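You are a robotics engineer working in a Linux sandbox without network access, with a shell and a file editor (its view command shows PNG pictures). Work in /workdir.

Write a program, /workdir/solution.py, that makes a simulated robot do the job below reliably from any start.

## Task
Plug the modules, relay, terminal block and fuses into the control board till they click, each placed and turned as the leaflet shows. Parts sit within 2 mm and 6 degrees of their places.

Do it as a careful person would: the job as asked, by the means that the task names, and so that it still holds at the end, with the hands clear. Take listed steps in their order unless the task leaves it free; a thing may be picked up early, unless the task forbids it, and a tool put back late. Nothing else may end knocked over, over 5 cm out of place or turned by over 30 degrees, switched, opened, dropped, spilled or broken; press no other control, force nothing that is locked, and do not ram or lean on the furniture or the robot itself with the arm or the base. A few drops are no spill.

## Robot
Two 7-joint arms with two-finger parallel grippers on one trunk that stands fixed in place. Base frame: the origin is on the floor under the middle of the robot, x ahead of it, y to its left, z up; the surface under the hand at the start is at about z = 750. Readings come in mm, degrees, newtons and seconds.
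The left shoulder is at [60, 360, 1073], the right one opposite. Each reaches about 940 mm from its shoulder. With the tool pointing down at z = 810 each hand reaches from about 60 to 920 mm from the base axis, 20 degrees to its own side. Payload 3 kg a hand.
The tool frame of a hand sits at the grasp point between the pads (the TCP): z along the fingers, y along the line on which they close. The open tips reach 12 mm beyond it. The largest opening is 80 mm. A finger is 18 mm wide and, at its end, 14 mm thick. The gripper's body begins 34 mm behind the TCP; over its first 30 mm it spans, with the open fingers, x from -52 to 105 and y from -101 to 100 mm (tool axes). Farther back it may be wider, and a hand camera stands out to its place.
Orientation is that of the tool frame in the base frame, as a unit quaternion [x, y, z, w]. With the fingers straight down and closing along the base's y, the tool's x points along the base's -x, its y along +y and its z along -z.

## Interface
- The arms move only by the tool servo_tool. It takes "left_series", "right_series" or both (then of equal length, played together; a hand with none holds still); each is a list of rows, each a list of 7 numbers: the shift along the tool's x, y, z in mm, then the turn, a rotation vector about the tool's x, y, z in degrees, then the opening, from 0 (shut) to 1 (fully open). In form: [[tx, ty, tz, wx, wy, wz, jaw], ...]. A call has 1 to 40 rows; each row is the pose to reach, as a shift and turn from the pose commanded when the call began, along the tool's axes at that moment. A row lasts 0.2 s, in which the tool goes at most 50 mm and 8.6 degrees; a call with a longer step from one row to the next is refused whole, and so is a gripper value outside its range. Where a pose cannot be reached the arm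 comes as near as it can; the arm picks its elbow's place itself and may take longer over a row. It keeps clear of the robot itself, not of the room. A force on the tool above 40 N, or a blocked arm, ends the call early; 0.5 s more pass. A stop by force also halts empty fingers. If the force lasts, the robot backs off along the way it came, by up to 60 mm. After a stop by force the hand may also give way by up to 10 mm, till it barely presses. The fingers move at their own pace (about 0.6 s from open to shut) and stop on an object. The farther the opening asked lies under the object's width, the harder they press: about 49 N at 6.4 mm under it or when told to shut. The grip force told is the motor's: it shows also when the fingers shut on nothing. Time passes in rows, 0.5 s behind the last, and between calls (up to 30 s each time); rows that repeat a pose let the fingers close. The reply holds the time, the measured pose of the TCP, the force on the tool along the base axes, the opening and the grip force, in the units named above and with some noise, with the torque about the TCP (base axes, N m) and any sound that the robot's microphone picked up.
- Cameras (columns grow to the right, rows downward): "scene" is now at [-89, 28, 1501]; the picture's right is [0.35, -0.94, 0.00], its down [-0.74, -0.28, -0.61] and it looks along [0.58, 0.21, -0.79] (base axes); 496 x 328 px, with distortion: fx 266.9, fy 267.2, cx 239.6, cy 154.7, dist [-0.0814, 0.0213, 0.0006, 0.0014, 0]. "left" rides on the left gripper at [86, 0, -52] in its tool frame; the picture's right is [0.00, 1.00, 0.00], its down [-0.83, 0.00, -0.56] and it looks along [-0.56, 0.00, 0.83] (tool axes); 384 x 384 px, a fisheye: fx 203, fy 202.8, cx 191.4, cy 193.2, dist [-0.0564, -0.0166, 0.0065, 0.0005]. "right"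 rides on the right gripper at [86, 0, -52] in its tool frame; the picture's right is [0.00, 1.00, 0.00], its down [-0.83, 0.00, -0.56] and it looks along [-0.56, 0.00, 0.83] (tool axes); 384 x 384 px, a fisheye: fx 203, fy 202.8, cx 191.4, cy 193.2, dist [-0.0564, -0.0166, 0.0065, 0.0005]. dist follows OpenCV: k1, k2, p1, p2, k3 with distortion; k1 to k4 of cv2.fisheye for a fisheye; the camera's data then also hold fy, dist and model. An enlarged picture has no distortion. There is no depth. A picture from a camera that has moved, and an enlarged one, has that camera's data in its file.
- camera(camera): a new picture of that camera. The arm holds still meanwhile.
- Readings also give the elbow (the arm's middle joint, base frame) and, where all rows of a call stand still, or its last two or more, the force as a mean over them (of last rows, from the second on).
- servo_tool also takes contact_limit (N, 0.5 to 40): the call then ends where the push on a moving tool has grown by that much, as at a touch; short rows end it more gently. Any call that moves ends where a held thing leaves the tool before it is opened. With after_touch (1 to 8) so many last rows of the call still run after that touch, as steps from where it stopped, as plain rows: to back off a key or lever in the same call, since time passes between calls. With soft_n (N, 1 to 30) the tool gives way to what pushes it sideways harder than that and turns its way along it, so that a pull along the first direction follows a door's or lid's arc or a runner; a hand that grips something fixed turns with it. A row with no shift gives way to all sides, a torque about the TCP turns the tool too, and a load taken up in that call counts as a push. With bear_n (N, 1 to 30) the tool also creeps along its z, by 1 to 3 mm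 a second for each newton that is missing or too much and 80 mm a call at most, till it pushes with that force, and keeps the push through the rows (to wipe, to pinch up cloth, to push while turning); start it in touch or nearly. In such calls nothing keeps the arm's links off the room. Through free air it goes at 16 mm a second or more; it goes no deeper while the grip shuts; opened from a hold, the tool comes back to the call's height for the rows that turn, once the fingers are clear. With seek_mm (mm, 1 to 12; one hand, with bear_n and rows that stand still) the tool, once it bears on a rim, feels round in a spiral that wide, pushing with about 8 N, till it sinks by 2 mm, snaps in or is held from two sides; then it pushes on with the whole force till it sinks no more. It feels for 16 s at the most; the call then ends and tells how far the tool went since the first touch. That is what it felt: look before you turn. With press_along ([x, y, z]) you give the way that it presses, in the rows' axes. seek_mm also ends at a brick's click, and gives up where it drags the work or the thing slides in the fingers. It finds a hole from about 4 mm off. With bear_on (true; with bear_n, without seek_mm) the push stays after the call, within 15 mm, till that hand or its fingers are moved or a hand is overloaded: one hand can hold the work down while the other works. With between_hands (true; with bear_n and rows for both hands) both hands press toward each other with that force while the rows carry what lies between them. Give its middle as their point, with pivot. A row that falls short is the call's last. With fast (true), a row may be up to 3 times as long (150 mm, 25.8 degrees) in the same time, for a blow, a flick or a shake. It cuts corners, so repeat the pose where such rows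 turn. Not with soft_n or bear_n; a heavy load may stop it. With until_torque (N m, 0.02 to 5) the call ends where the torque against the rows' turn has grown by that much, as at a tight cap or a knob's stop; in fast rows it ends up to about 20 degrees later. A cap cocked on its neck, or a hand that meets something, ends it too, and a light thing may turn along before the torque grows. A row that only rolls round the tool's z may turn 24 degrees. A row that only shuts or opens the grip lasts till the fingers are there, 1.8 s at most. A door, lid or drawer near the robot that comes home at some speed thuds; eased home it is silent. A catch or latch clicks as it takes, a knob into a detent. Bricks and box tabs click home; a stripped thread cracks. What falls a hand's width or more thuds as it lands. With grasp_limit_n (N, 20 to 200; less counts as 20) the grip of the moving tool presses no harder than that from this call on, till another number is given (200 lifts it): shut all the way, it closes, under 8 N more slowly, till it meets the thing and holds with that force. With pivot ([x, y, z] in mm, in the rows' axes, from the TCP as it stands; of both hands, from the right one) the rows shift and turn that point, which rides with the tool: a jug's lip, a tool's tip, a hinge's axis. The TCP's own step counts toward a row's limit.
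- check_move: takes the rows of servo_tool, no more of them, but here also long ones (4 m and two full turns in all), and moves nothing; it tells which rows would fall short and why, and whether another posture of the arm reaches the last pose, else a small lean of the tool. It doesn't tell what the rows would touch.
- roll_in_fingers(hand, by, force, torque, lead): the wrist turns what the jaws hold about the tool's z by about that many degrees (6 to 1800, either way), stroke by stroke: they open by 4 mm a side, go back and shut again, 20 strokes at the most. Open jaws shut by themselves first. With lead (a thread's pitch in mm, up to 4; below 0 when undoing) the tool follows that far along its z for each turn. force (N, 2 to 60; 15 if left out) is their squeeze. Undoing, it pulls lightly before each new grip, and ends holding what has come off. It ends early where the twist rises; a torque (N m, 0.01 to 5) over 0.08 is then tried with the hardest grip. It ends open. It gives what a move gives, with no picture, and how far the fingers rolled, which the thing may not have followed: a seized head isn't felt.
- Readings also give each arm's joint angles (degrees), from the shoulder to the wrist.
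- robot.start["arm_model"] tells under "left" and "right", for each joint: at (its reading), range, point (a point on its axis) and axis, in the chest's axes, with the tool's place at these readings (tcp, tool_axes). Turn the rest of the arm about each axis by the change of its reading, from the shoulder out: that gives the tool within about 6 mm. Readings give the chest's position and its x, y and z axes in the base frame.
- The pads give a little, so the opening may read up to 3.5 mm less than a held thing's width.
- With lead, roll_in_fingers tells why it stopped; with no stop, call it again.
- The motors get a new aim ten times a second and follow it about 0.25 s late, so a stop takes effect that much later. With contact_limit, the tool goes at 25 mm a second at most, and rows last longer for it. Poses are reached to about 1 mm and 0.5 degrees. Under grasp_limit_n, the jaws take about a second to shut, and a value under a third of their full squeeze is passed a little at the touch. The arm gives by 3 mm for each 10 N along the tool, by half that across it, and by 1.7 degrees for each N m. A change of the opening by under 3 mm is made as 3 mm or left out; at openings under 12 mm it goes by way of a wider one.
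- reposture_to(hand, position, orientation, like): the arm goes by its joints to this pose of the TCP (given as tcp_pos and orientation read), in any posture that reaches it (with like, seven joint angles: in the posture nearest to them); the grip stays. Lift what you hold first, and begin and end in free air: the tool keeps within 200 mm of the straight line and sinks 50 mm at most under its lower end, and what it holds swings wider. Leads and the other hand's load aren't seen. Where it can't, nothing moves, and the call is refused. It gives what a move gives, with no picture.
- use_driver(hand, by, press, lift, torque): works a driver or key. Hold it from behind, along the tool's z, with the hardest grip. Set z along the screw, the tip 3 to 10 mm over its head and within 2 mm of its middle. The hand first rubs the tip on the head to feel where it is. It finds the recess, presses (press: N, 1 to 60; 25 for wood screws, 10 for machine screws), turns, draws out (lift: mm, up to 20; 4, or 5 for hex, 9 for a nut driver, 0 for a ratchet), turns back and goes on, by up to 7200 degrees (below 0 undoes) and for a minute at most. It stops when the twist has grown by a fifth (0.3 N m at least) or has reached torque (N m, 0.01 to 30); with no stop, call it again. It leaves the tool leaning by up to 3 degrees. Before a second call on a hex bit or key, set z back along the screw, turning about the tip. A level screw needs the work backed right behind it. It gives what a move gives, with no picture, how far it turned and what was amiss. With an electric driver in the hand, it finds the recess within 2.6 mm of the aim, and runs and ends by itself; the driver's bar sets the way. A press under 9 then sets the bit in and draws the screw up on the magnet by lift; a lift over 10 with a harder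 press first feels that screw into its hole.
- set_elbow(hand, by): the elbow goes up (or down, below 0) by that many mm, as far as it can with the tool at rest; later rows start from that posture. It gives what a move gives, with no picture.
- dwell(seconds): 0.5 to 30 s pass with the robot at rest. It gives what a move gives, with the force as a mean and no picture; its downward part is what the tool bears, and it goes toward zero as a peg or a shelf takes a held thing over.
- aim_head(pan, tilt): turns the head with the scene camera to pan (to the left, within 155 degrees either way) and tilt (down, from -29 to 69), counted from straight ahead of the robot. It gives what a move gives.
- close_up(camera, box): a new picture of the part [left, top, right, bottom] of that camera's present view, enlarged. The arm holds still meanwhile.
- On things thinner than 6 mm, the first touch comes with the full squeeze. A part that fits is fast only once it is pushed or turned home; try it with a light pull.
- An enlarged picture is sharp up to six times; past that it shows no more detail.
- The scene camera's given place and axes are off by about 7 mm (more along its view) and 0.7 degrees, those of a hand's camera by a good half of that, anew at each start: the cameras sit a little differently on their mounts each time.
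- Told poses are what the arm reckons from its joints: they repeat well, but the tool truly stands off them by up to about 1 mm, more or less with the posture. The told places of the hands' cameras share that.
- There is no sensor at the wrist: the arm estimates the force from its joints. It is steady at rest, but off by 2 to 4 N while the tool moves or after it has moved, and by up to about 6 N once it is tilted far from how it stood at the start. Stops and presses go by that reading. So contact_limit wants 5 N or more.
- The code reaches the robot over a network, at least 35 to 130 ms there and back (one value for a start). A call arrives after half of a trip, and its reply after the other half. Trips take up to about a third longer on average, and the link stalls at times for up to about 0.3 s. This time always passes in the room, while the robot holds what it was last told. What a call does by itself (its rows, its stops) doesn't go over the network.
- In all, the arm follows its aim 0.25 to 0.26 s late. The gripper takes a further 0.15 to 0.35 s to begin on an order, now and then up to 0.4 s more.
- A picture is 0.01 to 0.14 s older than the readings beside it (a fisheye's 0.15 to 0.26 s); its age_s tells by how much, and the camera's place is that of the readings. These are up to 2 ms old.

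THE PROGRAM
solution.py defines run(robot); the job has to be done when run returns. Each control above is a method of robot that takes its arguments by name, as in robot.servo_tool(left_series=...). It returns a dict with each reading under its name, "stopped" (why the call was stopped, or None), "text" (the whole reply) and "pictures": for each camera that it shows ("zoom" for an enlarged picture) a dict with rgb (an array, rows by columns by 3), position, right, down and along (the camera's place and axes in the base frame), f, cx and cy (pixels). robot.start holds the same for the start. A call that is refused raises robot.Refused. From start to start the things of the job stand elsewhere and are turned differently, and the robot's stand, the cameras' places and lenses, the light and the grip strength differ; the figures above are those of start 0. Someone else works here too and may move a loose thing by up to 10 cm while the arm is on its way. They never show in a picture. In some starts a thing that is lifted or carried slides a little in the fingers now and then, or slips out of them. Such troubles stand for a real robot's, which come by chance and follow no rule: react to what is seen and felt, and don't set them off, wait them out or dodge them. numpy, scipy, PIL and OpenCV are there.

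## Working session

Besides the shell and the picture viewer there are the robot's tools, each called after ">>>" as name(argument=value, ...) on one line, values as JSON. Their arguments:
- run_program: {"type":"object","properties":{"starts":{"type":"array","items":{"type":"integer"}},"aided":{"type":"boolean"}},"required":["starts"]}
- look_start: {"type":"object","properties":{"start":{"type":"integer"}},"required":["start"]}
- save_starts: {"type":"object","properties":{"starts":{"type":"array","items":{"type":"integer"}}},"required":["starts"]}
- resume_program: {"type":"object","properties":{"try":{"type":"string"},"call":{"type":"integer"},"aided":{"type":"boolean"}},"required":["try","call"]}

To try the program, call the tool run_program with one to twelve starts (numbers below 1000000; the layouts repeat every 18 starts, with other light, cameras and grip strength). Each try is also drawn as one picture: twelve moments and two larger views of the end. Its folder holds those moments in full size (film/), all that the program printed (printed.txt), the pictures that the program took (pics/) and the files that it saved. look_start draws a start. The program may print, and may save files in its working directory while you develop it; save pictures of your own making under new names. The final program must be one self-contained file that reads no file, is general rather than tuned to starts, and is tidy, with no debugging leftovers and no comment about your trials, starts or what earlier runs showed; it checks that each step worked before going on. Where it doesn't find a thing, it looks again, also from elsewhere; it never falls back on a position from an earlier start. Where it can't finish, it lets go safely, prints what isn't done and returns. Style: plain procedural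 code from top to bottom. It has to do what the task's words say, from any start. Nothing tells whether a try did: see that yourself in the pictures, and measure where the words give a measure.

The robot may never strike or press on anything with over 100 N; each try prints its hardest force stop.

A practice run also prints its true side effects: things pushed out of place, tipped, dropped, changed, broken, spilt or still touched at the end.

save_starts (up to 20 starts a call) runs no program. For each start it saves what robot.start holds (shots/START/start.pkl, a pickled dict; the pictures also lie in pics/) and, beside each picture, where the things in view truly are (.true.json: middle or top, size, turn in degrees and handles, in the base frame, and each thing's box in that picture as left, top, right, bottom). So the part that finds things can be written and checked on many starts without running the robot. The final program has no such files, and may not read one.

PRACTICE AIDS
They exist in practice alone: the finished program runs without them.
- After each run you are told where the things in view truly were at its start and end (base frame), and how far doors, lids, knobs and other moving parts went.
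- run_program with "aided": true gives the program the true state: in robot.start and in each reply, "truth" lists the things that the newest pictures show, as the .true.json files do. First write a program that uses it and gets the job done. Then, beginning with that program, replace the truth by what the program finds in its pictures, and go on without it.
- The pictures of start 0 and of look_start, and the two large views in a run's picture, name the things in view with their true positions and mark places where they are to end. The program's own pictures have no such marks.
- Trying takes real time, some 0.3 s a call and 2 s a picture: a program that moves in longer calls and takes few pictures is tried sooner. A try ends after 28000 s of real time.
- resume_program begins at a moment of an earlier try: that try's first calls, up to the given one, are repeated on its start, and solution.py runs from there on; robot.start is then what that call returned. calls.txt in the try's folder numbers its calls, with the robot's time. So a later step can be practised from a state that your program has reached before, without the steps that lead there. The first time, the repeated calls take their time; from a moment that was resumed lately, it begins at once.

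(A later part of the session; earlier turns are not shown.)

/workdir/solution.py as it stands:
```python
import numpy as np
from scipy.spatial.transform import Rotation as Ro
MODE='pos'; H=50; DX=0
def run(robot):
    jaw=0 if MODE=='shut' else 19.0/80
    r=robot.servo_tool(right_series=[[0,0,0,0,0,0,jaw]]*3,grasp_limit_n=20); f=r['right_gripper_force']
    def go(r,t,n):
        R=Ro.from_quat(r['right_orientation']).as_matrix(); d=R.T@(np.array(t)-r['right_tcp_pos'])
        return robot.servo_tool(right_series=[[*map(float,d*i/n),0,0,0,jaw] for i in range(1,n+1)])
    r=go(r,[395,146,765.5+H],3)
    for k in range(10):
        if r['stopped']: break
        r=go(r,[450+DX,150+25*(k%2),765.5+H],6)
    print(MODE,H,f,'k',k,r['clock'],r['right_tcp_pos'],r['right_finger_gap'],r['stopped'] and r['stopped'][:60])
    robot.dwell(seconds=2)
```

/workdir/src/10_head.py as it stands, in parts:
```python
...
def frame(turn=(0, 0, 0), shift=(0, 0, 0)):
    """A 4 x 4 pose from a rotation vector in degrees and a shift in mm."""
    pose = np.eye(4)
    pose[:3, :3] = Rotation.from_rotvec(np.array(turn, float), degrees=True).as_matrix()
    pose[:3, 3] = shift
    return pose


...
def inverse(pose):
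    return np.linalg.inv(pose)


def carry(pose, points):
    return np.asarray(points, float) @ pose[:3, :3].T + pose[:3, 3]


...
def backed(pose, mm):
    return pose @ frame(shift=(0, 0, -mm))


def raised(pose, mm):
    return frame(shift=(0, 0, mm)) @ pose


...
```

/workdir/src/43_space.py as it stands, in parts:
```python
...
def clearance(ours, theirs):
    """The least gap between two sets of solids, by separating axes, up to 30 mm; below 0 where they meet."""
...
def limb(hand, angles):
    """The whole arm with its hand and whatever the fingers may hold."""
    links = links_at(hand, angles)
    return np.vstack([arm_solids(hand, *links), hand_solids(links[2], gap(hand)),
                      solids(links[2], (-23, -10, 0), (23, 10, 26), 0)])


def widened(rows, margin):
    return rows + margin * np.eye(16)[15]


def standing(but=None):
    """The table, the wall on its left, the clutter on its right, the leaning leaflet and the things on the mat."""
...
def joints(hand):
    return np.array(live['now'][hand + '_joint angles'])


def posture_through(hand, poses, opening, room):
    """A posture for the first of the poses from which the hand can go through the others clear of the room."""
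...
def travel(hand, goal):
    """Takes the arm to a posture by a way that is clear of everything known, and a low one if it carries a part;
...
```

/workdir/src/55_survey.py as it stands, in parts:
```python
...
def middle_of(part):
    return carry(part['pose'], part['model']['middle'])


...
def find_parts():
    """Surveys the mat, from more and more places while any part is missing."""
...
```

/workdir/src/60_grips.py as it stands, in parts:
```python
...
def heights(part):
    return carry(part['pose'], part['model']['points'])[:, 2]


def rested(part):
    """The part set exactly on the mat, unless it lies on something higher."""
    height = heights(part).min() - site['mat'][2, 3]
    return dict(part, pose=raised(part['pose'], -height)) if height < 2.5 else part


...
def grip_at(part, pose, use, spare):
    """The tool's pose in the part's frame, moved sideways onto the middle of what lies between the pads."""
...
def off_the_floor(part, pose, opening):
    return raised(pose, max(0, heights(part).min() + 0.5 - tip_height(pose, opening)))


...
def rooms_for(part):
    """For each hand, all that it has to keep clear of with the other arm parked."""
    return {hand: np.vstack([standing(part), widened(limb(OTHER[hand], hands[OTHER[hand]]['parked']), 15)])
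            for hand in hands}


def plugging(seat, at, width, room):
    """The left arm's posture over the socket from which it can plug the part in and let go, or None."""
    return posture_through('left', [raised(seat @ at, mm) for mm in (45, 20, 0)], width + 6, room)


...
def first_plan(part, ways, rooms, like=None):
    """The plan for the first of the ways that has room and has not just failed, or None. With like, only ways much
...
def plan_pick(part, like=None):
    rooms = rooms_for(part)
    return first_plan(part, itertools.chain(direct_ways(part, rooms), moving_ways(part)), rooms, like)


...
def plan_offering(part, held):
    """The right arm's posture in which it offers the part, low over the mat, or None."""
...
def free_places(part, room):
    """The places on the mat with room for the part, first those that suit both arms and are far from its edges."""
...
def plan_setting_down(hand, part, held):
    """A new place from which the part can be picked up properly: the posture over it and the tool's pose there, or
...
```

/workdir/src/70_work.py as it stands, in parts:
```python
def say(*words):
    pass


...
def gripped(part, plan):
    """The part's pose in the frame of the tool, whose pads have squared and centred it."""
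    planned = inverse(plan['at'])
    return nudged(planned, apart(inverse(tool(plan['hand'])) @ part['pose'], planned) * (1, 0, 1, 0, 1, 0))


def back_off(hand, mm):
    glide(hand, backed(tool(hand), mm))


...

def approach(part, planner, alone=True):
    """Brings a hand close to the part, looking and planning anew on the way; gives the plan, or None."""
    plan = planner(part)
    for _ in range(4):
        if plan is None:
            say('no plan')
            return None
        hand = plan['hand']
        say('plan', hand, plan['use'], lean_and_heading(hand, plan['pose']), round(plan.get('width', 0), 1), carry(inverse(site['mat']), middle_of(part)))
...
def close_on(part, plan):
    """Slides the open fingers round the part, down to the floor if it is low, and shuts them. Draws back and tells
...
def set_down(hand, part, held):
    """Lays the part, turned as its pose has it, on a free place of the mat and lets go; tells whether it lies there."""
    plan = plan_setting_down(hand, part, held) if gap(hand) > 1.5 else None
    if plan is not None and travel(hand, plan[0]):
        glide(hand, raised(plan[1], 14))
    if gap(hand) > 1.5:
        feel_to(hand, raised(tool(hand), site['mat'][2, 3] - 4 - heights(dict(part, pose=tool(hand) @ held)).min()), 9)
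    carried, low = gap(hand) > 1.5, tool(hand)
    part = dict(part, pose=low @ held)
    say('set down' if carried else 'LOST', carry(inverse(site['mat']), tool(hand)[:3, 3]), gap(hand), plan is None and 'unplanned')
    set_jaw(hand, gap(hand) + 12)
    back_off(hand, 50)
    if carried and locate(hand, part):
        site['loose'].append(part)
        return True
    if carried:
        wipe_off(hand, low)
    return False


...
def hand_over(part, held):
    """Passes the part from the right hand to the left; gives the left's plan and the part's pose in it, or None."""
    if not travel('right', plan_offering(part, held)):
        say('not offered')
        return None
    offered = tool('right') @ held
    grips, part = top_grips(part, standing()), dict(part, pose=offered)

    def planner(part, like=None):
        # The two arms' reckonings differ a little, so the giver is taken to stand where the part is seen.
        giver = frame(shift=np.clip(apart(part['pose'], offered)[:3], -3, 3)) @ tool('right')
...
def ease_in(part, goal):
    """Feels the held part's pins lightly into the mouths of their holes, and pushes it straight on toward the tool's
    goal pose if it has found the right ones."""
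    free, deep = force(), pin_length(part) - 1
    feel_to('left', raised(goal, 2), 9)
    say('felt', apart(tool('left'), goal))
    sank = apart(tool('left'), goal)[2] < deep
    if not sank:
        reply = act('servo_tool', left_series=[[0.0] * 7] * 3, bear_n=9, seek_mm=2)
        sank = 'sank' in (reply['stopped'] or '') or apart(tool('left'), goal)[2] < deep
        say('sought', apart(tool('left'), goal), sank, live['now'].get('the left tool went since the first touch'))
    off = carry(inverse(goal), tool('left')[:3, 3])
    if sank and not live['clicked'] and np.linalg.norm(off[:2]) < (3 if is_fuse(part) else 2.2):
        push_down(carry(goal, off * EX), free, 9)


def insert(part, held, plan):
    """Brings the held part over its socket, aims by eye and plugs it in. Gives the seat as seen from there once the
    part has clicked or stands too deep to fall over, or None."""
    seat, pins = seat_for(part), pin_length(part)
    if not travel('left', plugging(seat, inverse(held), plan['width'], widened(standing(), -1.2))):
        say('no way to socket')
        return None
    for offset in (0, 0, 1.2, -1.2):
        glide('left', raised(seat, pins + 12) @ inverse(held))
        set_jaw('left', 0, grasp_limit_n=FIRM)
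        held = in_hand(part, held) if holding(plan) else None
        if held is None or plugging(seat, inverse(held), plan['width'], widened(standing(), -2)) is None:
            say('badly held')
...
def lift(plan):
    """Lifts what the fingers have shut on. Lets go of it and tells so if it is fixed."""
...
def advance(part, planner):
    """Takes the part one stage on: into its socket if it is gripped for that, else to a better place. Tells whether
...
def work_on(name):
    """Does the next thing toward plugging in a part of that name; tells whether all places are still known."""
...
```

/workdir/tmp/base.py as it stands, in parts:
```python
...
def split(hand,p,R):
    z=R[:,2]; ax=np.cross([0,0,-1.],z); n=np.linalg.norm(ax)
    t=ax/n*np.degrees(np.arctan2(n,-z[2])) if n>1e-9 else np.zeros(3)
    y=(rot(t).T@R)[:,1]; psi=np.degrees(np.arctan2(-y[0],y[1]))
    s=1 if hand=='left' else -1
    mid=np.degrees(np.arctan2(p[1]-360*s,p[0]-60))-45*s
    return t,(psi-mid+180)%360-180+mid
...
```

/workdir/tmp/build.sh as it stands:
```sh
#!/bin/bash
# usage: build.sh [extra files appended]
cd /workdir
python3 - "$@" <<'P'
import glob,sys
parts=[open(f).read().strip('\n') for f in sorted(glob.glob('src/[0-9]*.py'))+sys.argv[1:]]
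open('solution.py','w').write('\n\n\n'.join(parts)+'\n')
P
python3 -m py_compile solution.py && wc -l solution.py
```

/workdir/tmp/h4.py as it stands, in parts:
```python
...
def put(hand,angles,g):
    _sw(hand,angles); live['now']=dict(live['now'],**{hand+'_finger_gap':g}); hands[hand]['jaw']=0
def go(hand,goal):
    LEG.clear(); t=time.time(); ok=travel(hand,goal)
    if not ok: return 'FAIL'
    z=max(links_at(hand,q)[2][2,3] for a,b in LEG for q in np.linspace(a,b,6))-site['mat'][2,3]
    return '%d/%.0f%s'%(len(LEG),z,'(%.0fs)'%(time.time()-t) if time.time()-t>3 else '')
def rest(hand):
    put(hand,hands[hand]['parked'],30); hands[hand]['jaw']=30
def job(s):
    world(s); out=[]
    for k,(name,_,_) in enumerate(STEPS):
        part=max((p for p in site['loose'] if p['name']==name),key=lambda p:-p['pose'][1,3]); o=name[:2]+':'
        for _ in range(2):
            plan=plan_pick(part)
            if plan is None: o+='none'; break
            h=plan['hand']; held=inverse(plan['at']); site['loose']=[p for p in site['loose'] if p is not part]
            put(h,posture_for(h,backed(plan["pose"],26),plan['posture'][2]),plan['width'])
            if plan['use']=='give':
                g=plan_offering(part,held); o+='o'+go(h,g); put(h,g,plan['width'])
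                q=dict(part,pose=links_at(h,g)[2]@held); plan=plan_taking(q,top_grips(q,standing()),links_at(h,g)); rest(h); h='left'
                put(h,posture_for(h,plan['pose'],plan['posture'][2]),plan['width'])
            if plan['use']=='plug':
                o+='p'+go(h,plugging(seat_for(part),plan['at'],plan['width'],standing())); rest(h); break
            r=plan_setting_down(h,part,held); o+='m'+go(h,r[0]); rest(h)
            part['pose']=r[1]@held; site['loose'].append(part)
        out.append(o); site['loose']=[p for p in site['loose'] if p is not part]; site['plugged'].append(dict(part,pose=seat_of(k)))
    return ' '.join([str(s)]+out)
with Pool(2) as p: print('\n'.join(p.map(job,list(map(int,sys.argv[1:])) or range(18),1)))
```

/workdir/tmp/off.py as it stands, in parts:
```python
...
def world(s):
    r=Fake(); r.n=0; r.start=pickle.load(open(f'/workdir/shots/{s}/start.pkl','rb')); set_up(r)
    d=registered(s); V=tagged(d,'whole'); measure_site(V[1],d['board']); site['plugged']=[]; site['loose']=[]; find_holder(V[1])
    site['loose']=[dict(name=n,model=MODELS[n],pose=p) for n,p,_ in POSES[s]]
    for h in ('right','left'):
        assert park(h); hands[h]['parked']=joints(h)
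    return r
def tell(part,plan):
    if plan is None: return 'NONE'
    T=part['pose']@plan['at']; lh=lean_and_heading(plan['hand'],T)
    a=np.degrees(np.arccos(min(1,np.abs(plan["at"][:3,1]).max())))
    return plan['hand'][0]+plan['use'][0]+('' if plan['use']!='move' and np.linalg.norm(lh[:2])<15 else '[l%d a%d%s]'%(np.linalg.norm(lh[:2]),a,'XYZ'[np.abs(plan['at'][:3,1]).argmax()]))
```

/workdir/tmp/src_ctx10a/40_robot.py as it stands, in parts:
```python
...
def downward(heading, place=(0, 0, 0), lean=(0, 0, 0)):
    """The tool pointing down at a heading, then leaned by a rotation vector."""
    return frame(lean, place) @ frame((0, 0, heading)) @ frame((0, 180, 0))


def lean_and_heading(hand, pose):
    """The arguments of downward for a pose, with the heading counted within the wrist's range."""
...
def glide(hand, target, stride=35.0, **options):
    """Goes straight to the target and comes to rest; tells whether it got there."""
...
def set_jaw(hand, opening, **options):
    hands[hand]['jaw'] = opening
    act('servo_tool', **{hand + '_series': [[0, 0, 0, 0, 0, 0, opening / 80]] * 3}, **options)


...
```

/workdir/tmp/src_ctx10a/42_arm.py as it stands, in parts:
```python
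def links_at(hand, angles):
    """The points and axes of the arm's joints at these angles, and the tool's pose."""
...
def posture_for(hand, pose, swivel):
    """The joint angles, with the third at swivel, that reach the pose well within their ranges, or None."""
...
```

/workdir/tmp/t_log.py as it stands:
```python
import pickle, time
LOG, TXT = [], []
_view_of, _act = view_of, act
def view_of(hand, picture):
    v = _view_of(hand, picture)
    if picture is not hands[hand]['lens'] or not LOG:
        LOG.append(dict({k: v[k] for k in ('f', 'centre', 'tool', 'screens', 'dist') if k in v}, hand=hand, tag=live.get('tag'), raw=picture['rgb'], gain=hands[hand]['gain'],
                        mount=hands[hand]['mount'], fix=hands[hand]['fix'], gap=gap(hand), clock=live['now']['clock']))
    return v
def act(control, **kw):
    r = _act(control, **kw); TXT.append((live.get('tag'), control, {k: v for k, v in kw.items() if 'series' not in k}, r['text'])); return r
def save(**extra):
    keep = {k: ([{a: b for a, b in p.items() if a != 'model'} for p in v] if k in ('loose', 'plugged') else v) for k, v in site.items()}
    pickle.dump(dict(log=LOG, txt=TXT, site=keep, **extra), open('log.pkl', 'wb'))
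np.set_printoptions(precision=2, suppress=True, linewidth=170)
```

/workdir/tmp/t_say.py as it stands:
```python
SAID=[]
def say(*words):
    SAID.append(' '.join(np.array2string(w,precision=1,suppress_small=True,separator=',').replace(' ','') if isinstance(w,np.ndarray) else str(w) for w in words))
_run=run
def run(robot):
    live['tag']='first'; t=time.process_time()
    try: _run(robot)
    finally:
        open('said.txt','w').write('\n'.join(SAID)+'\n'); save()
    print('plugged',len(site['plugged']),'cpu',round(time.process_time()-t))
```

```bash
cd /workdir; python3 - <<'E'
s=open('tmp/h4.py').read()
s=s.replace("def job(s):","def job0(s):").replace("with Pool(2)","""def job(s):
    try: return job0(s)
    except Exception as e:
        import traceback; return '%d %s'%(s,[l.line[:90] for l in traceback.extract_tb(e.__traceback__)][1])
with Pool(2)""")
open('tmp/h4.py','w').write(s)
E
time python3 tmp/h4.py 2>&1 | tail -20
```

```text
0 pr:p4/83 pu:o3/80p4/90 pu:m3/63o5/80p2/90 pu:m3/79o2/80p2/90 gr:o4/80p2/91 re:o4/80p4/90 te:m4/61o5/80p4/89 re:o6/80p4/90 bl:m2/54o2/80p4/90
1 pr:p7/83 pu:o7/80p2/90 pu:m4/51o5/80p2/90 pu:m4/53o2/80p2/90 gr:m3/65o4/80p2/90 re:o2/80p4/90 te:m1/39o3/80p4/89 re:m2/39o2/80p4/90 bl:m2/62m2/40
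2 pr:p2/83 pu:m3/64o6/80p2/90 pu:m3/65o4/80p2/90 pu:m3/64o4/80p2/90 gr:o5/80p2/90 re:m2/39o6/80p4/90 te:m2/54o2/80p4/89 re:m2/39o6/80p4/90 bl:m1/47o5/80p4/90
3 pr:p3/83 pu:o4/80p2/90 pu:m4/64o6/80p2/90 pu:m4/50o6/80p2/90 gr:m3/64o3/80p2/90 re:o2/80p4/90 te:m2/50o7/80p4/89 re:o5/80p4/90 bl:m4/50o6/80p4/90
4 pr:m2/52p7/83 pu:o6/80p2/90 pu:o2/80p2/90 pu:m3/89o4/80p2/90 gr:o6/80p2/90 re:m1/41m2/41 te:m3/64o6/80p4/89 re:o5/80p4/90 bl:o4/80p4/90
5 pr:p6/89 pu:o7/80p2/90 pu:o2/80p2/90 pu:m3/78o2/80p2/90 gr:m4/50o2/80p2/90 re:o4/82p4/90 te:o6/84p4/89 re:m2/39o5/80p4/90 bl:m3/50o5/80p4/90
6 pr:p6/89 pu:o5/80p2/90 pu:m2/38o2/80p2/90 pu:m3/100o6/80p2/90 gr:m2/38o4/80p2/90 re:m3/51o4/80p4/90 te:o4/80p4/89 re:m2/53o3/80p4/90 bl:m13/50o6/80p4/90
7 pr:p2/83 pu:m5/79o2/80p2/90 pu:m4/64o4/80p2/90 pu:m11/87o5/80p2/90 gr:o6/80p2/90 re:o2/80p4/90 te:m3/64o4/80p4/89 re:none bl:m2/50o4/80p4/90
8 pr:p4/83 pu:o7/80p3/102 pu:m2/50o6/80p3/102 pu:m3/78o6/80p3/102 gr:o5/80p4/90 re:m2/38o4/80p4/90 te:m2/54o7/80p4/89 re:o3/80p4/90 bl:m2/50o4/80p4/90
9 pr:p2/83 pu:o3/80p2/90 pu:m4/64o5/80p2/90 pu:m4/63o4/80p2/90 gr:o4/80p2/90 re:m4/51o4/80p4/90 te:m4/51o5/80p4/89 re:o4/80p4/90 bl:m2/119o4/80p4/90
10 pr:p6/83 pu:o7/80p2/90 pu:m13/137o6/80p2/90 pu:m4/64o5/80p2/90 gr:m3/65o2/80p2/90 re:m1/39o6/80p4/90 te:m2/55o4/80p4/89 re:m3/65o6/80p4/90 bl:o6/80p4/90
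11 pr:p6/83 pu:m3/63o4/80p2/90 pu:m3/64o6/80p2/90 pu:m12/86o4/80p2/90 gr:o5/80p2/90 re:o6/80p4/90 te:o3/80p4/89 re:o2/80p4/90 bl:none
12 pr:p5/87 pu:o2/80p2/90 pu:m3/78o3/80p2/90 pu:m4/65o4/80p2/90 gr:o6/80p2/90 re:o3/80p4/90 te:m1/38o2/80p4/89 re:o3/80p4/90 bl:m2/50o4/80p4/90
13 put(h,posture_for(h,backed(plan["pose"],26),plan['posture'][2]),plan['width'])
14 pr:p5/83 pu:m1/39o5/80p7/90 pu:m3/65o6/80p2/90 pu:m3/100o6/80p2/90 gr:m2/50o5/80p2/90 re:o4/80p4/90 te:o3/80p4/89 re:o4/80p4/90 bl:m2/65o5/80p4/90
15 pr:m3/40p4/86 pu:o3/80p4/90 pu:m1/40o4/80p7/102 pu:m3/101o6/80p2/90 gr:mFAILo5/80p2/90 re:o3/80p4/90 te:m2/50o7/80p4/89 re:m3/51o4/80p4/90 bl:m3/64o2/80p4/90
16 pr:p2/83 pu:m4/66o3/80p2/90 pu:o3/80p2/90 pu:o5/80p2/90 gr:o4/80p2/90 re:o3/80p4/90 te:m3/80o7/80p4/89 re:m3/39o4/80p4/90 bl:o4/80p4/90
17 pr:p6/89 pu:o6/80p2/90 pu:m3/64o4/80p2/90 pu:m4/65o5/80p2/90 gr:m3/50o5/80p2/90 re:m1/39o5/80p4/90 te:m2/38o4/80p4/89 re:o7/80p4/90 bl:m4/50o3/80p4/90
real	1m30.383s
user	2m51.298s
sys	0m0.431s
```

```bash
cd /workdir; python3 - <<'E'
s=open('tmp/h4.py').read()
s=s.replace("if not ok: return 'FAIL'","""if not ok:
        st=joints(hand); A,B=(links_at(hand,q)[2] for q in (st,goal)); room=standing()
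        print('FAIL',hand,carry(inverse(site['mat']),A[:3,3]),lean_and_heading(hand,A),st,clearance(limb(hand,st),room),'\\n  ',carry(inverse(site['mat']),B[:3,3]),lean_and_heading(hand,B),goal,clearance(limb(hand,goal),room))
        for a,b in ((24,0),(0,20),(24,20)):
            put(hand,posture_for(hand,backed(A,a),st[2]),gap(hand)); print(a,b,travel(hand,posture_for(hand,raised(B,b),goal[2])))
        return 'FAIL'""")
s=s.replace("            put(h,posture_for(h,backed(plan[\"pose\"],26)","            if posture_for(h,backed(plan['pose'],26),plan['posture'][2]) is None: print(h,plan['posture'],[posture_for(h,backed(plan['pose'],m),plan['posture'][2]) for m in (50,26,0)],lean_and_heading(h,plan['pose']))\n            put(h,posture_for(h,backed(plan[\"pose\"],26)")
open('tmp/h4.py','w').write(s)
E
time python3 tmp/h4.py 13 15 2>&1 | tail -20
```

```text
left [-66.05  -2.91  20.   169.77 -80.46   1.65  92.  ] [None, None, array([-40.05,  22.01,  20.  , 168.98,  37.09, -25.21,  -0.19])] [10.99 -6.95  0.   57.68]
FAIL left [-36.78 -85.3   38.07] [  0.     0.03   0.   -20.94] [ 34.73  13.03 -40.   164.04  54.73  10.22 -79.77] 2.9606962476292553 
   [ 137.69 -114.21   38.51] [   0.02    0.04    0.   -110.94] [  71.3     9.55  -40.    169.42   61.99    6.95 -141.07] 12.199669591891716
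24 0 True
0 20 False
24 20 False
13 put(h,posture_for(h,backed(plan["pose"],26),plan['posture'][2]),plan['width'])
15 pr:m3/40p4/86 pu:o3/80p4/90 pu:m1/40o4/80p7/102 pu:m3/101o6/80p2/90 gr:mFAILo5/80p2/90 re:o3/80p4/90 te:m2/50o7/80p4/89 re:m3/51o4/80p4/90 bl:m3/64o2/80p4/90
real	0m12.694s
user	0m21.601s
sys	0m0.168s
```

```bash
cd /workdir; python3 - <<'E'
def sub(f,a,b):
    s=open(f).read(); assert s.count(a)==1,(f,a,s.count(a)); open(f,'w').write(s.replace(a,b))
f='src/70_work.py'
sub(f,'''def approach(part, planner, alone=True):''','''def carry_to(hand, goal):
    """Takes a held part to a posture, drawing back farther first if no way leads there; tells whether it got there."""
    if goal is None or travel(hand, goal):
        return goal is not None
    back_off(hand, 28)
    return gap(hand) > 1.5 and travel(hand, goal)


def approach(part, planner, alone=True):''')
sub(f,'''    if plan is not None and travel(hand, plan[0]):
        glide(hand, raised(plan[1], 14))
''','''    arrived = plan is not None and carry_to(hand, plan[0])
    if arrived:
        glide(hand, raised(plan[1], 14))
''')
sub(f,'''    part = dict(part, pose=low @ held)
''','''    part = dict(part, pose=low @ held)
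    site['spurned'] += [low] * (not arrived)
''')
sub(f,"if not travel('right', plan_offering(part, held)):","if not carry_to('right', plan_offering(part, held)):")
sub(f,"if not travel('left', plugging(seat, inverse(held), plan['width'], widened(standing(), -1.2))):","if not carry_to('left', plugging(seat, inverse(held), plan['width'], widened(standing(), -1.2))):")
E
for r in 36 37 39 40 41 44 45 47 51; do echo "$r: $(grep -c '=====' runs/034_start$r/said.txt) $(grep -E '^(no plan|no way|not offered|LOST|badly|STRAYED|NOT SEATED|FIXED|drag |neighbour|wiped|not seen|survey|===== in the way [a-z])' runs/034_start$r/said.txt | cut -c1-22 | sed 's/ \[.*//' | tr '\n' ';')"; done
```

```text
36: 15 survey 2;survey 2;
37: 17 survey 2;survey 2;
39: 15 survey 2;
40: 12 survey 2;
41: 15 survey 2;no way to socket;LOST;survey 2;
44: 16 survey 2;LOST;survey 2;
45: 15 survey 2;
47: 19 survey 2;===== in the way blue ;drag;survey 2;no plan;survey 2;survey 2;drag;survey 2;
51: 18 survey 2;survey 4;NOT SEATED;NOT SEATED;
```

```bash
cd /workdir; python3 - <<'E'
L=open('runs/034_start51/said.txt').read().split('\n')
for i,l in enumerate(L):
    if l.startswith('NOT SEATED'):
        j=i
        while not L[j].startswith('====='): j-=1
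        print('\n'.join(x[:110] for x in L[max(j,i-40):i+1] if not x.startswith(('press [',)) or 'stop' in x or 'True' in x)); print('...')
print('\n'.join(x[:110] for x in open('runs/034_start47/said.txt').read().split('\n') if x.startswith(('drag','no plan','===== in','===== blue','plan left drag','plan right drag'))))
E
```

```text
locate [-1.7,-0.8,-0.7,-0.1,-0.1,0.3] m2.2 a0.77 low 0.4 tilt 99
locate [0.1,-0.2,-0.6,0.,-0.3,0.1] m2.1 a0.82 low -0.2 tilt 99
down [0.1,-0.,-0.1,-0.,-0.3,-0.1]  None
gap 20.0 20.3
plan left plug [-54.7,-0.3,0.,0.1] 11.2 [88.6,-109.9,81.7]
locate [-0.,-0.2,1.2,-0.2,-0.7,0.4] m2.2 a0.64 low 71.1 tilt 55
locate [-0.,0.1,0.,-0.,-0.2,0.7] m2.1 a0.63 low 71.1 tilt 55
down [-0.6,-0.4,-0.1,0.,0.2,-0.2]  None
gap 10.6 11.2
offered off [-0.1,-0.1,1.2,-0.2,-0.9,1.1]
held [-0.1,-0.1,0.6,-0.,1.7,-0.] a0.62 0
board [-0.,0.3,0.6,0.1,0.1,0.1] 0.93
felt [-0.,-0.4,5.2,-0.2,-0.3,-0.2]
sought [-0.8,-0.3,1.6,0.,-0.6,0.4] True [-0.8, -0.1, -3.4]
seek [-0.6,-0.2,1.6,0.,-0.6,0.4] True
locate [-0.2,-0.1,2.,0.1,-0.6,-0.2] m2.3 a0.73 low 22.3 tilt 1
touch 2.1
press [0.5,-2.3,5.1] [0.9,0.5,-1.1] False stop
locate [0.,-0.5,-1.,-0.5,1.1,0.] m2.3 a0.72 low 21.2 tilt 1
touch 0.9
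press [-2.9,-1.2,5.8] [0.2,0.3,0.1] False stop
locate [0.7,-0.1,0.1,0.4,0.2,0.1] m2.4 a0.72 low 21.3 tilt 1
touch 0.9
press [0.3,-0.2,5.5] [1.2,0.9,0.1] False stop
locate [-0.5,-0.1,0.2,0.1,-0.4,0.1] m2.3 a0.73 low 21.5 tilt 0
NOT SEATED
...
===== green driver 674
plan left plug [0.2,0.3,0.,0.] 11.2 [57.4,30.1,32.3]
locate [-0.1,0.7,-0.7,-0.,-0.1,-0.] m2.4 a0.72 low 20.9 tilt 0
locate [-0.2,-0.1,-0.2,0.,0.2,0.1] m2.3 a0.71 low 20.6 tilt 0
board [0.1,0.1,0.6,0.1,0.1,0.1] 0.97
locate [0.1,0.1,0.,0.1,-0.,0.] m2.3 a0.71 low 20.7 tilt 0
touch 0.9
press [1.2,1.3,-0.9] [0.6,1.,0.] False stop
locate [0.2,-0.2,-0.,-0.3,0.,-0.2] m2.3 a0.74 low 20.7 tilt 0
touch 0.9
press [0.7,-1.,7.] [0.7,0.6,-0.2] False stop
locate [0.,0.,0.2,0.1,-0.1,0.] m2.3 a0.71 low 20.8 tilt 0
touch 0.9
press [0.2,0.2,4.2] [1.2,0.4,0.2] False stop
locate [-0.1,0.1,0.,0.,0.1,0.] m2.3 a0.71 low 20.9 tilt 1
NOT SEATED
...
===== in the way blue fuse
plan left drag [13.,0.,0.,-0.] 0 [97.8,45.6,10.4]
plan left drag [-13.,0.,0.,-0.] 0 [96.6,47.8,7.8]
drag [0.3,0.5,2.3,0.,-0.3,0.] [-39.,-22.5,0.]
dragged [-39.1,-22.1,0.6,-0.2,0.1,-0.] None
===== in the way None
no plan
===== blue fuse 992
===== blue fuse 1039
plan right drag [-10.6,-10.6,0.,135.] 0 [111.3,38.6,1.2]
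drag [1.2,0.9,0.1,0.2,-0.3,-0.2] [-43.5,-11.6,0.]
dragged [-41.1,-11.6,0.2,0.1,-0.1,-0.2] None
===== blue fuse 1078
===== blue fuse 1131
```

```bash
cd /workdir; sed -i "s/    if sank and not live\['clicked'\] and np.linalg.norm/    if sank and np.linalg.norm/" src/70_work.py; grep -n "if sank and" src/70_work.py
cat > tmp/t_flip.py <<'E'
def tumble_ways(part):
    ax=part['pose'][:3,0]; h0=np.degrees(np.arctan2(-ax[0],ax[1]))
    for lean,h,rise,hand in itertools.product((43,36,30),(h0,h0+180),(0,3),('right','left')):
        turn=downward(h,middle_of(part))@frame((0,lean,0))
        g=grip_at(part,raised(off_the_floor(part,turn@frame(shift=(0,0,-4)),50),rise),'move',4)
        t=np.degrees(np.arccos((frame()@part['pose']@g['at']@frame((0,-70,0))@inverse(g['at']))[2,2]))
        if t>np.degrees(np.arccos(part['pose'][2,2]))+15: yield hand,g
def tumble_place(hand,part,held):
    rooms=rooms_for(part)
    for tip,up,place,turn in itertools.product((-85,-78,-70),(8,14),free_places(part,rooms[hand])[:6],range(0,360,45)):
        laid=dict(part,pose=frame((0,0,turn))@part['pose']@inverse(held)@frame((0,tip,0))@held)
        laid['pose'][:3,3]+=place+up*EZ-(*middle_of(laid)[:2],heights(laid).min())
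        pose=laid['pose']@inverse(held)
        posture=posture_through(hand,[raised(pose,mm) for mm in (45,20,0)],gap(hand)+10,rooms[hand])
        if posture is not None: return posture,pose,tip,up
def tumble(part):
    plan=approach(part,lambda part,like=None: first_plan(part,tumble_ways(rested(part)),rooms_for(part),like))
    if plan is None: advance(part,plan_move); return
    if not close_on(part,plan): return
    held=gripped(part,plan); hand=plan['hand']; lift(plan); site['loose']=[o for o in site['loose'] if o is not part]
    r=tumble_place(hand,part,held)
    if r and carry_to(hand,r[0]):
        glide(hand,r[1]); set_jaw(hand,gap(hand)+14); back_off(hand,50); say('tumbled',r[2:]); return
    set_down(hand,part,held)
def assemble():
    find_parts()
    for k in range(4):
        part=[p for p in site['loose'] if p['name']=='processor'][0]
        say('tilt',round(np.degrees(np.arccos(part['pose'][2,2]))))
        if part['pose'][2,2]<-0.7: break
        tumble(part); find_parts()
    for _ in range(8):
        live['tag']='0 processor'; say('=====','processor',round(live['now']['clock']))
        if not work_on('processor'): find_parts()
        if site['plugged']: break
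E
cat > tmp/h8.py <<'E'
exec(open('/workdir/tmp/off.py').read()); exec(open('/workdir/tmp/t_flip.py').read())
for s in (1,4,5,9):
    world(s); part=[p for p in site['loose'] if p['name']=='processor'][0]
    plan=first_plan(part,tumble_ways(rested(part)),rooms_for(part)); o=tell(part,plan)
    if plan:
        live['now']=dict(live['now'],**{plan['hand']+'_finger_gap':46}); r=tumble_place(plan['hand'],part,inverse(plan['at'])); o+=str(r and r[2:])
    # recovery planning from the poses in which it can rest
    for tilt in (82,117,172):
        q=dict(part,pose=frame((0,0,20),carry(site['mat'],(130,-115,0)))@frame((tilt,0,0))); q['pose'][2,3]+=site['mat'][2,3]-heights(q).min()
        keep=site['loose']; site['loose']=[q]; p=plan_pick(q); o+=' | %d %s'%(tilt,tell(q,p))
        if p:
            live['now']=dict(live['now'],**{p['hand']+'_finger_gap':p['width']}); site['loose']=[]; o+=' w%.1f'%p['width']
            if p['use']=='give': o+=' offer %s'%(plan_offering(q,inverse(p['at'])) is not None)
            else:
                r=plan_setting_down(p['hand'],q,inverse(p['at'])); o+=' down %s'%(r and round(np.degrees(np.arccos((r[1]@inverse(p['at']))[2,2]))))
        site['loose']=keep
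    print(s,o)
E
time python3 tmp/h8.py
```

```text
302:    if sank and np.linalg.norm(off[:2]) < (3 if is_fuse(part) else 2.2):
1 lm[l43 a0X](-70, 8) | 82 rg[l18 a0X] w46.3 offer True | 117 rg[l16 a0X] w46.2 offer True | 172 rm[l0 a0X] w46.3 down 122
4 NONE | 82 rm[l0 a0X] w46.3 down 82 | 117 rg[l16 a0X] w46.2 offer True | 172 rm[l0 a0X] w46.3 down 122
5 rm[l42 a4X](-70, 8) | 82 rg[l18 a0X] w46.3 offer True | 117 rg[l16 a0X] w46.2 offer True | 172 rm[l0 a0X] w46.3 down 122
9 NONE | 82 rm[l0 a0X] w46.3 down 82 | 117 rg[l16 a0X] w46.2 offer True | 172 rm[l0 a0X] w46.3 down 122
real	0m22.139s
user	0m22.079s
sys	0m0.183s
```

```bash
cd /workdir; tmp/build.sh tmp/t_log.py tmp/t_say.py tmp/t_flip.py
```

```text
1959 solution.py
```

>>> run_program(starts=[1,5])

```text
start 1: the program ran to its end; ended at 363 s after 254 calls; force stops 0; side effects: none; picture: runs/037_start1/film.png
truly, at the start (base frame, mm): purple driver module middle [601.0, 395.0, 759.0], turned -22.0 degrees; purple driver module middle [519.0, 494.0, 759.0], turned 93.0 degrees; purple driver module middle [527.0, 37.0, 759.0], turned -86.0 degrees; green driver module middle [776.0, 72.0, 759.0], turned -172.0 degrees; processor module middle [535.0, 160.0, 760.0], turned 92.0 degrees; red blade fuse middle [547.0, 395.0, 754.0], turned 175.0 degrees; blue blade fuse middle [711.0, 176.0, 760.0], turned -154.0 degrees; orange relay middle [578.0, 79.0, 760.0], turned 167.0 degrees; terminal block middle [588.0, 271.0, 758.0], turned -119.0 degrees; glue bottle cap middle [670.0, -170.0, 901.0], turned -90.0 degrees; glue bottle middle [670.0, -170.0, 821.0], turned -90.0 degrees; parts holder middle [687.0, 90.0, 759.0], turned -90.0 degrees
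truly, at the end (base frame, mm): purple driver module middle [601.0, 395.0, 759.0], turned -22.0 degrees; purple driver module middle [519.0, 494.0, 759.0], turned 93.0 degrees; purple driver module middle [527.0, 37.0, 759.0], turned -86.0 degrees; green driver module middle [776.0, 72.0, 759.0], turned -172.0 degrees; processor module middle [675.0, 327.0, 780.0], turned -90.0 degrees; red blade fuse middle [547.0, 395.0, 754.0], turned 175.0 degrees; blue blade fuse middle [711.0, 176.0, 760.0], turned -154.0 degrees; orange relay middle [578.0, 79.0, 760.0], turned 167.0 degrees; terminal block middle [588.0, 271.0, 758.0], turned -119.0 degrees; glue bottle cap middle [670.0, -170.0, 901.0], turned -90.0 degrees; glue bottle middle [670.0, -170.0, 821.0], turned -90.0 degrees
Not plugged in: purple driver, purple driver, purple driver, green driver, relay, terminal block, red fuse, blue fuse
plugged 1 cpu 124

start 5: the program ran to its end; ended at 326 s after 242 calls; force stops 1, the hardest at 45 N; side effects: none; picture: runs/037_start5/film.png
truly, at the start (base frame, mm): purple driver module middle [654.0, 403.0, 759.0], turned 106.0 degrees; purple driver module middle [533.0, 135.0, 759.0], turned -86.0 degrees; purple driver module middle [509.0, 260.0, 759.0], turned 73.0 degrees; green driver module middle [564.0, 438.0, 759.0], turned 54.0 degrees; processor module middle [534.0, 75.0, 760.0], turned 67.0 degrees; red blade fuse middle [555.0, 387.0, 754.0], turned -63.0 degrees; blue blade fuse middle [644.0, 176.0, 759.0], turned 1.0 degrees; orange relay middle [743.0, 66.0, 760.0], turned 90.0 degrees; terminal block middle [717.0, 118.0, 758.0], turned 59.0 degrees; glue bottle cap middle [620.0, -170.0, 901.0], turned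 -90.0 degrees; glue bottle middle [620.0, -170.0, 821.0], turned -90.0 degrees; parts holder middle [637.0, 90.0, 759.0], turned -90.0 degrees
truly, at the end (base frame, mm): purple driver module middle [654.0, 403.0, 759.0], turned 106.0 degrees; purple driver module middle [533.0, 135.0, 759.0], turned -86.0 degrees; purple driver module middle [509.0, 260.0, 759.0], turned 73.0 degrees; green driver module middle [564.0, 438.0, 759.0], turned 54.0 degrees; processor module middle [625.0, 327.0, 780.0], turned -90.0 degrees; red blade fuse middle [555.0, 387.0, 754.0], turned -63.0 degrees; blue blade fuse middle [644.0, 176.0, 759.0], turned 1.0 degrees; orange relay middle [743.0, 66.0, 760.0], turned 90.0 degrees; terminal block middle [717.0, 118.0, 758.0], turned 59.0 degrees; glue bottle cap middle [620.0, -170.0, 901.0], turned -90.0 degrees; glue bottle middle [620.0, -170.0, 821.0], turned -90.0 degrees
Not plugged in: purple driver, purple driver, purple driver, green driver, relay, terminal block, red fuse, blue fuse
plugged 1 cpu 125
```

```bash
cd /workdir; for s in 1 5; do echo == $s; grep -vE '^(press|board|survey)' runs/037_start$s/said.txt | cut -c1-100; done
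```

```text
== 1
tilt 1
plan left move [-1.5,43.,0.,2.] 46.4 [120.4,-162.7,7.5]
locate [-0.4,0.9,1.,-1.4,1.1,-0.1] m2.2 a0.65 low 0.5 tilt 2
locate [-0.1,-0.5,-0.5,0.3,-2.9,-0.2] m2.2 a0.69 low -0.0 tilt 1
down [-0.6,-0.3,-0.,-0.,-0.,-0.2] low None
gap 46.0 46.3
tumbled (-70, 8)
tilt 169
===== processor 94
plan right move [0.,0.,0.,172.7] 46.9 [136.3,-137.5,6.6]
locate [-0.9,-1.8,-1.,0.4,0.,-0.4] m1.4 a0.50 low -2.0 tilt 169
locate [0.,-0.,0.3,0.1,0.,0.] m0.8 a0.49 low -1.7 tilt 169
down [0.2,0.7,1.3,-0.,-0.,0.] low None
gap 46.4 46.9
set down [135.7,-118.,15.] 46.4 False
locate [-1.6,1.3,-1.1,-8.,-11.9,0.2] m1.7 a0.62 low 0.9 tilt 117
===== processor 166
plan right give [14.9,8.1,0.,-61.6] 46.2 [137.7,-116.,9.9]
locate [-3.9,-14.5,3.8,61.2,-15.9,62.8] m-1.5 a0.05 low -11.5 tilt 113
===== processor 189
plan right move [-11.2,-6.6,0.,-59.5] 46.5 [177.5,-147.9,6.3]
locate [0.2,-1.5,1.7,-18.1,-11.6,0.3] m1.9 a0.50 low -0.4 tilt 117
locate [-0.1,0.,0.,0.2,-0.,0.1] m1.7 a0.48 low -0.5 tilt 117
down [0.5,-0.1,0.,0.,0.,0.2] low None
gap 46.4 46.3
set down [142.,-114.1,12.1] 46.4 False
locate [0.3,0.5,0.2,-0.5,-0.2,0.2] m1.8 a0.50 low -0.2 tilt 117
===== processor 255
plan right give [14.2,8.5,0.,-59.3] 46.2 [139.,-115.3,8.8]
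locate [-0.3,-0.,0.1,-0.1,0.6,-0.2] m1.5 a0.58 low -0.3 tilt 117
locate [0.1,0.3,-0.2,-0.2,0.2,-0.1] m1.6 a0.46 low -0.7 tilt 117
down [-0.2,-0.1,0.2,-0.1,0.1,-0.2]  None
gap 44.5 46.2
plan left plug [-54.9,0.5,0.,-0.3] 18.3 [91.4,-110.1,81.2]
locate [0.5,1.9,0.1,0.1,0.2,1.6] m1.6 a0.72 low 70.2 tilt 55
locate [0.2,-0.3,0.,0.7,-0.3,0.3] m1.6 a0.68 low 70.3 tilt 54
down [0.5,0.1,-0.1,0.4,0.2,-0.]  None
gap 17.5 18.3
offered off [0.7,1.6,0.1,0.8,-0.1,1.9]
held [0.2,-0.2,-0.5,0.5,0.4,-0.3] a0.66 0
felt [0.6,-0.4,5.9,0.1,-0.1,-0.2]
sought [0.3,-0.3,5.5,-0.1,-1.1,-0.4] True [-0.3, 0.1, -0.5]
seek [0.6,-0.4,0.7,-0.1,-1.3,-0.4] True
locate [-0.3,-0.7,1.3,-0.2,-1.1,-0.3] m2.0 a0.71 low 21.5 tilt 1
touch 0.4
locate [-0.2,-0.1,0.1,-0.1,0.4,-0.] m2.0 a0.69 low 21.6 tilt 1
== 5
tilt 1
plan right move [17.2,39.4,0.,-23.5] 46.4 [206.,-113.8,7.8]
locate [-0.4,0.1,-0.1,0.2,-0.5,-0.8] m-1.8 a0.01 low -0.5 tilt 1
plan right move [0.,0.,0.,156.5] 46.4 [206.,-113.8,7.8]
locate [-0.,1.2,0.4,-1.3,-0.1,0.1] m-1.8 a0.01 low -0.1 tilt 2
tilt 1
plan right move [18.1,39.,0.,-25.] 46.3 [234.7,-176.6,7.8]
locate [0.8,1.5,1.3,0.7,0.6,0.7] m2.1 a0.65 low 1.1 tilt 1
locate [-0.4,0.2,0.2,-0.3,-1.7,-0.2] m2.1 a0.66 low 1.3 tilt 1
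down [-2.,0.9,-1.,0.2,-0.1,0.5] low None
gap 46.0 46.3
tumbled (-70, 8)
tilt 169
===== processor 151
plan right move [0.,0.,0.,-37.4] 46.9 [63.5,-130.5,6.6]
locate [-0.,-0.8,0.5,-0.7,0.,0.4] m1.9 a0.60 low -0.6 tilt 169
locate [-0.3,0.4,-0.2,0.,0.,-0.] m1.5 a0.62 low -0.8 tilt 169
down [0.5,0.8,1.4,0.,0.,0.2] low None
gap 46.4 46.9
set down [76.8,-117.9,15.8] 46.4 False
locate [-1.2,1.8,-1.5,-11.9,-8.,-0.5] m1.7 a0.65 low 1.2 tilt 117
===== processor 225
plan right give [8.4,14.9,0.,-28.1] 46.2 [78.7,-115.7,10.3]
locate [-0.9,0.3,-0.7,-0.8,-0.8,0.] m1.8 a0.61 low 0.6 tilt 116
locate [-0.1,0.1,0.4,0.1,0.2,-0.1] m2.1 a0.57 low 1.0 tilt 116
down [-0.1,-0.1,0.1,0.1,0.1,-0.1]  None
gap 44.5 46.2
plan left plug [-55.1,0.3,0.,-0.1] 18.3 [90.7,-110.9,82.4]
locate [0.3,-0.5,-1.8,-0.3,0.2,-0.4] m1.5 a0.67 low 69.5 tilt 55
locate [0.,0.2,-0.,-0.1,-0.1,0.1] m1.1 a0.62 low 69.5 tilt 55
down [-0.5,-0.4,-1.,-0.1,-0.1,0.3]  None
gap 17.5 18.3
offered off [0.4,-0.3,-1.8,-0.4,0.1,-0.3]
held [-0.,-0.1,-0.4,-0.2,-0.3,-0.1] a0.44 0
felt [-1.1,0.,5.5,-0.1,0.4,-0.]
sought [-1.1,0.4,3.2,0.2,0.5,0.1] True [0.0, 0.6, -2.2]
seek [-1.3,0.6,1.1,0.2,0.5,0.1] True
locate [0.2,0.9,1.9,0.3,-0.4,-0.2] m1.6 a0.65 low 22.3 tilt 0
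touch 0.8
locate [-0.2,-0.3,0.,0.2,0.8,-0.2] m1.5 a0.59 low 22.3 tilt 1
```

```bash
cd /workdir; rm -rf runs/01[0-3]_* runs/02[0-3]_*/pics; tmp/build.sh tmp/t_log.py tmp/t_say.py
```

```text
1922 solution.py
```

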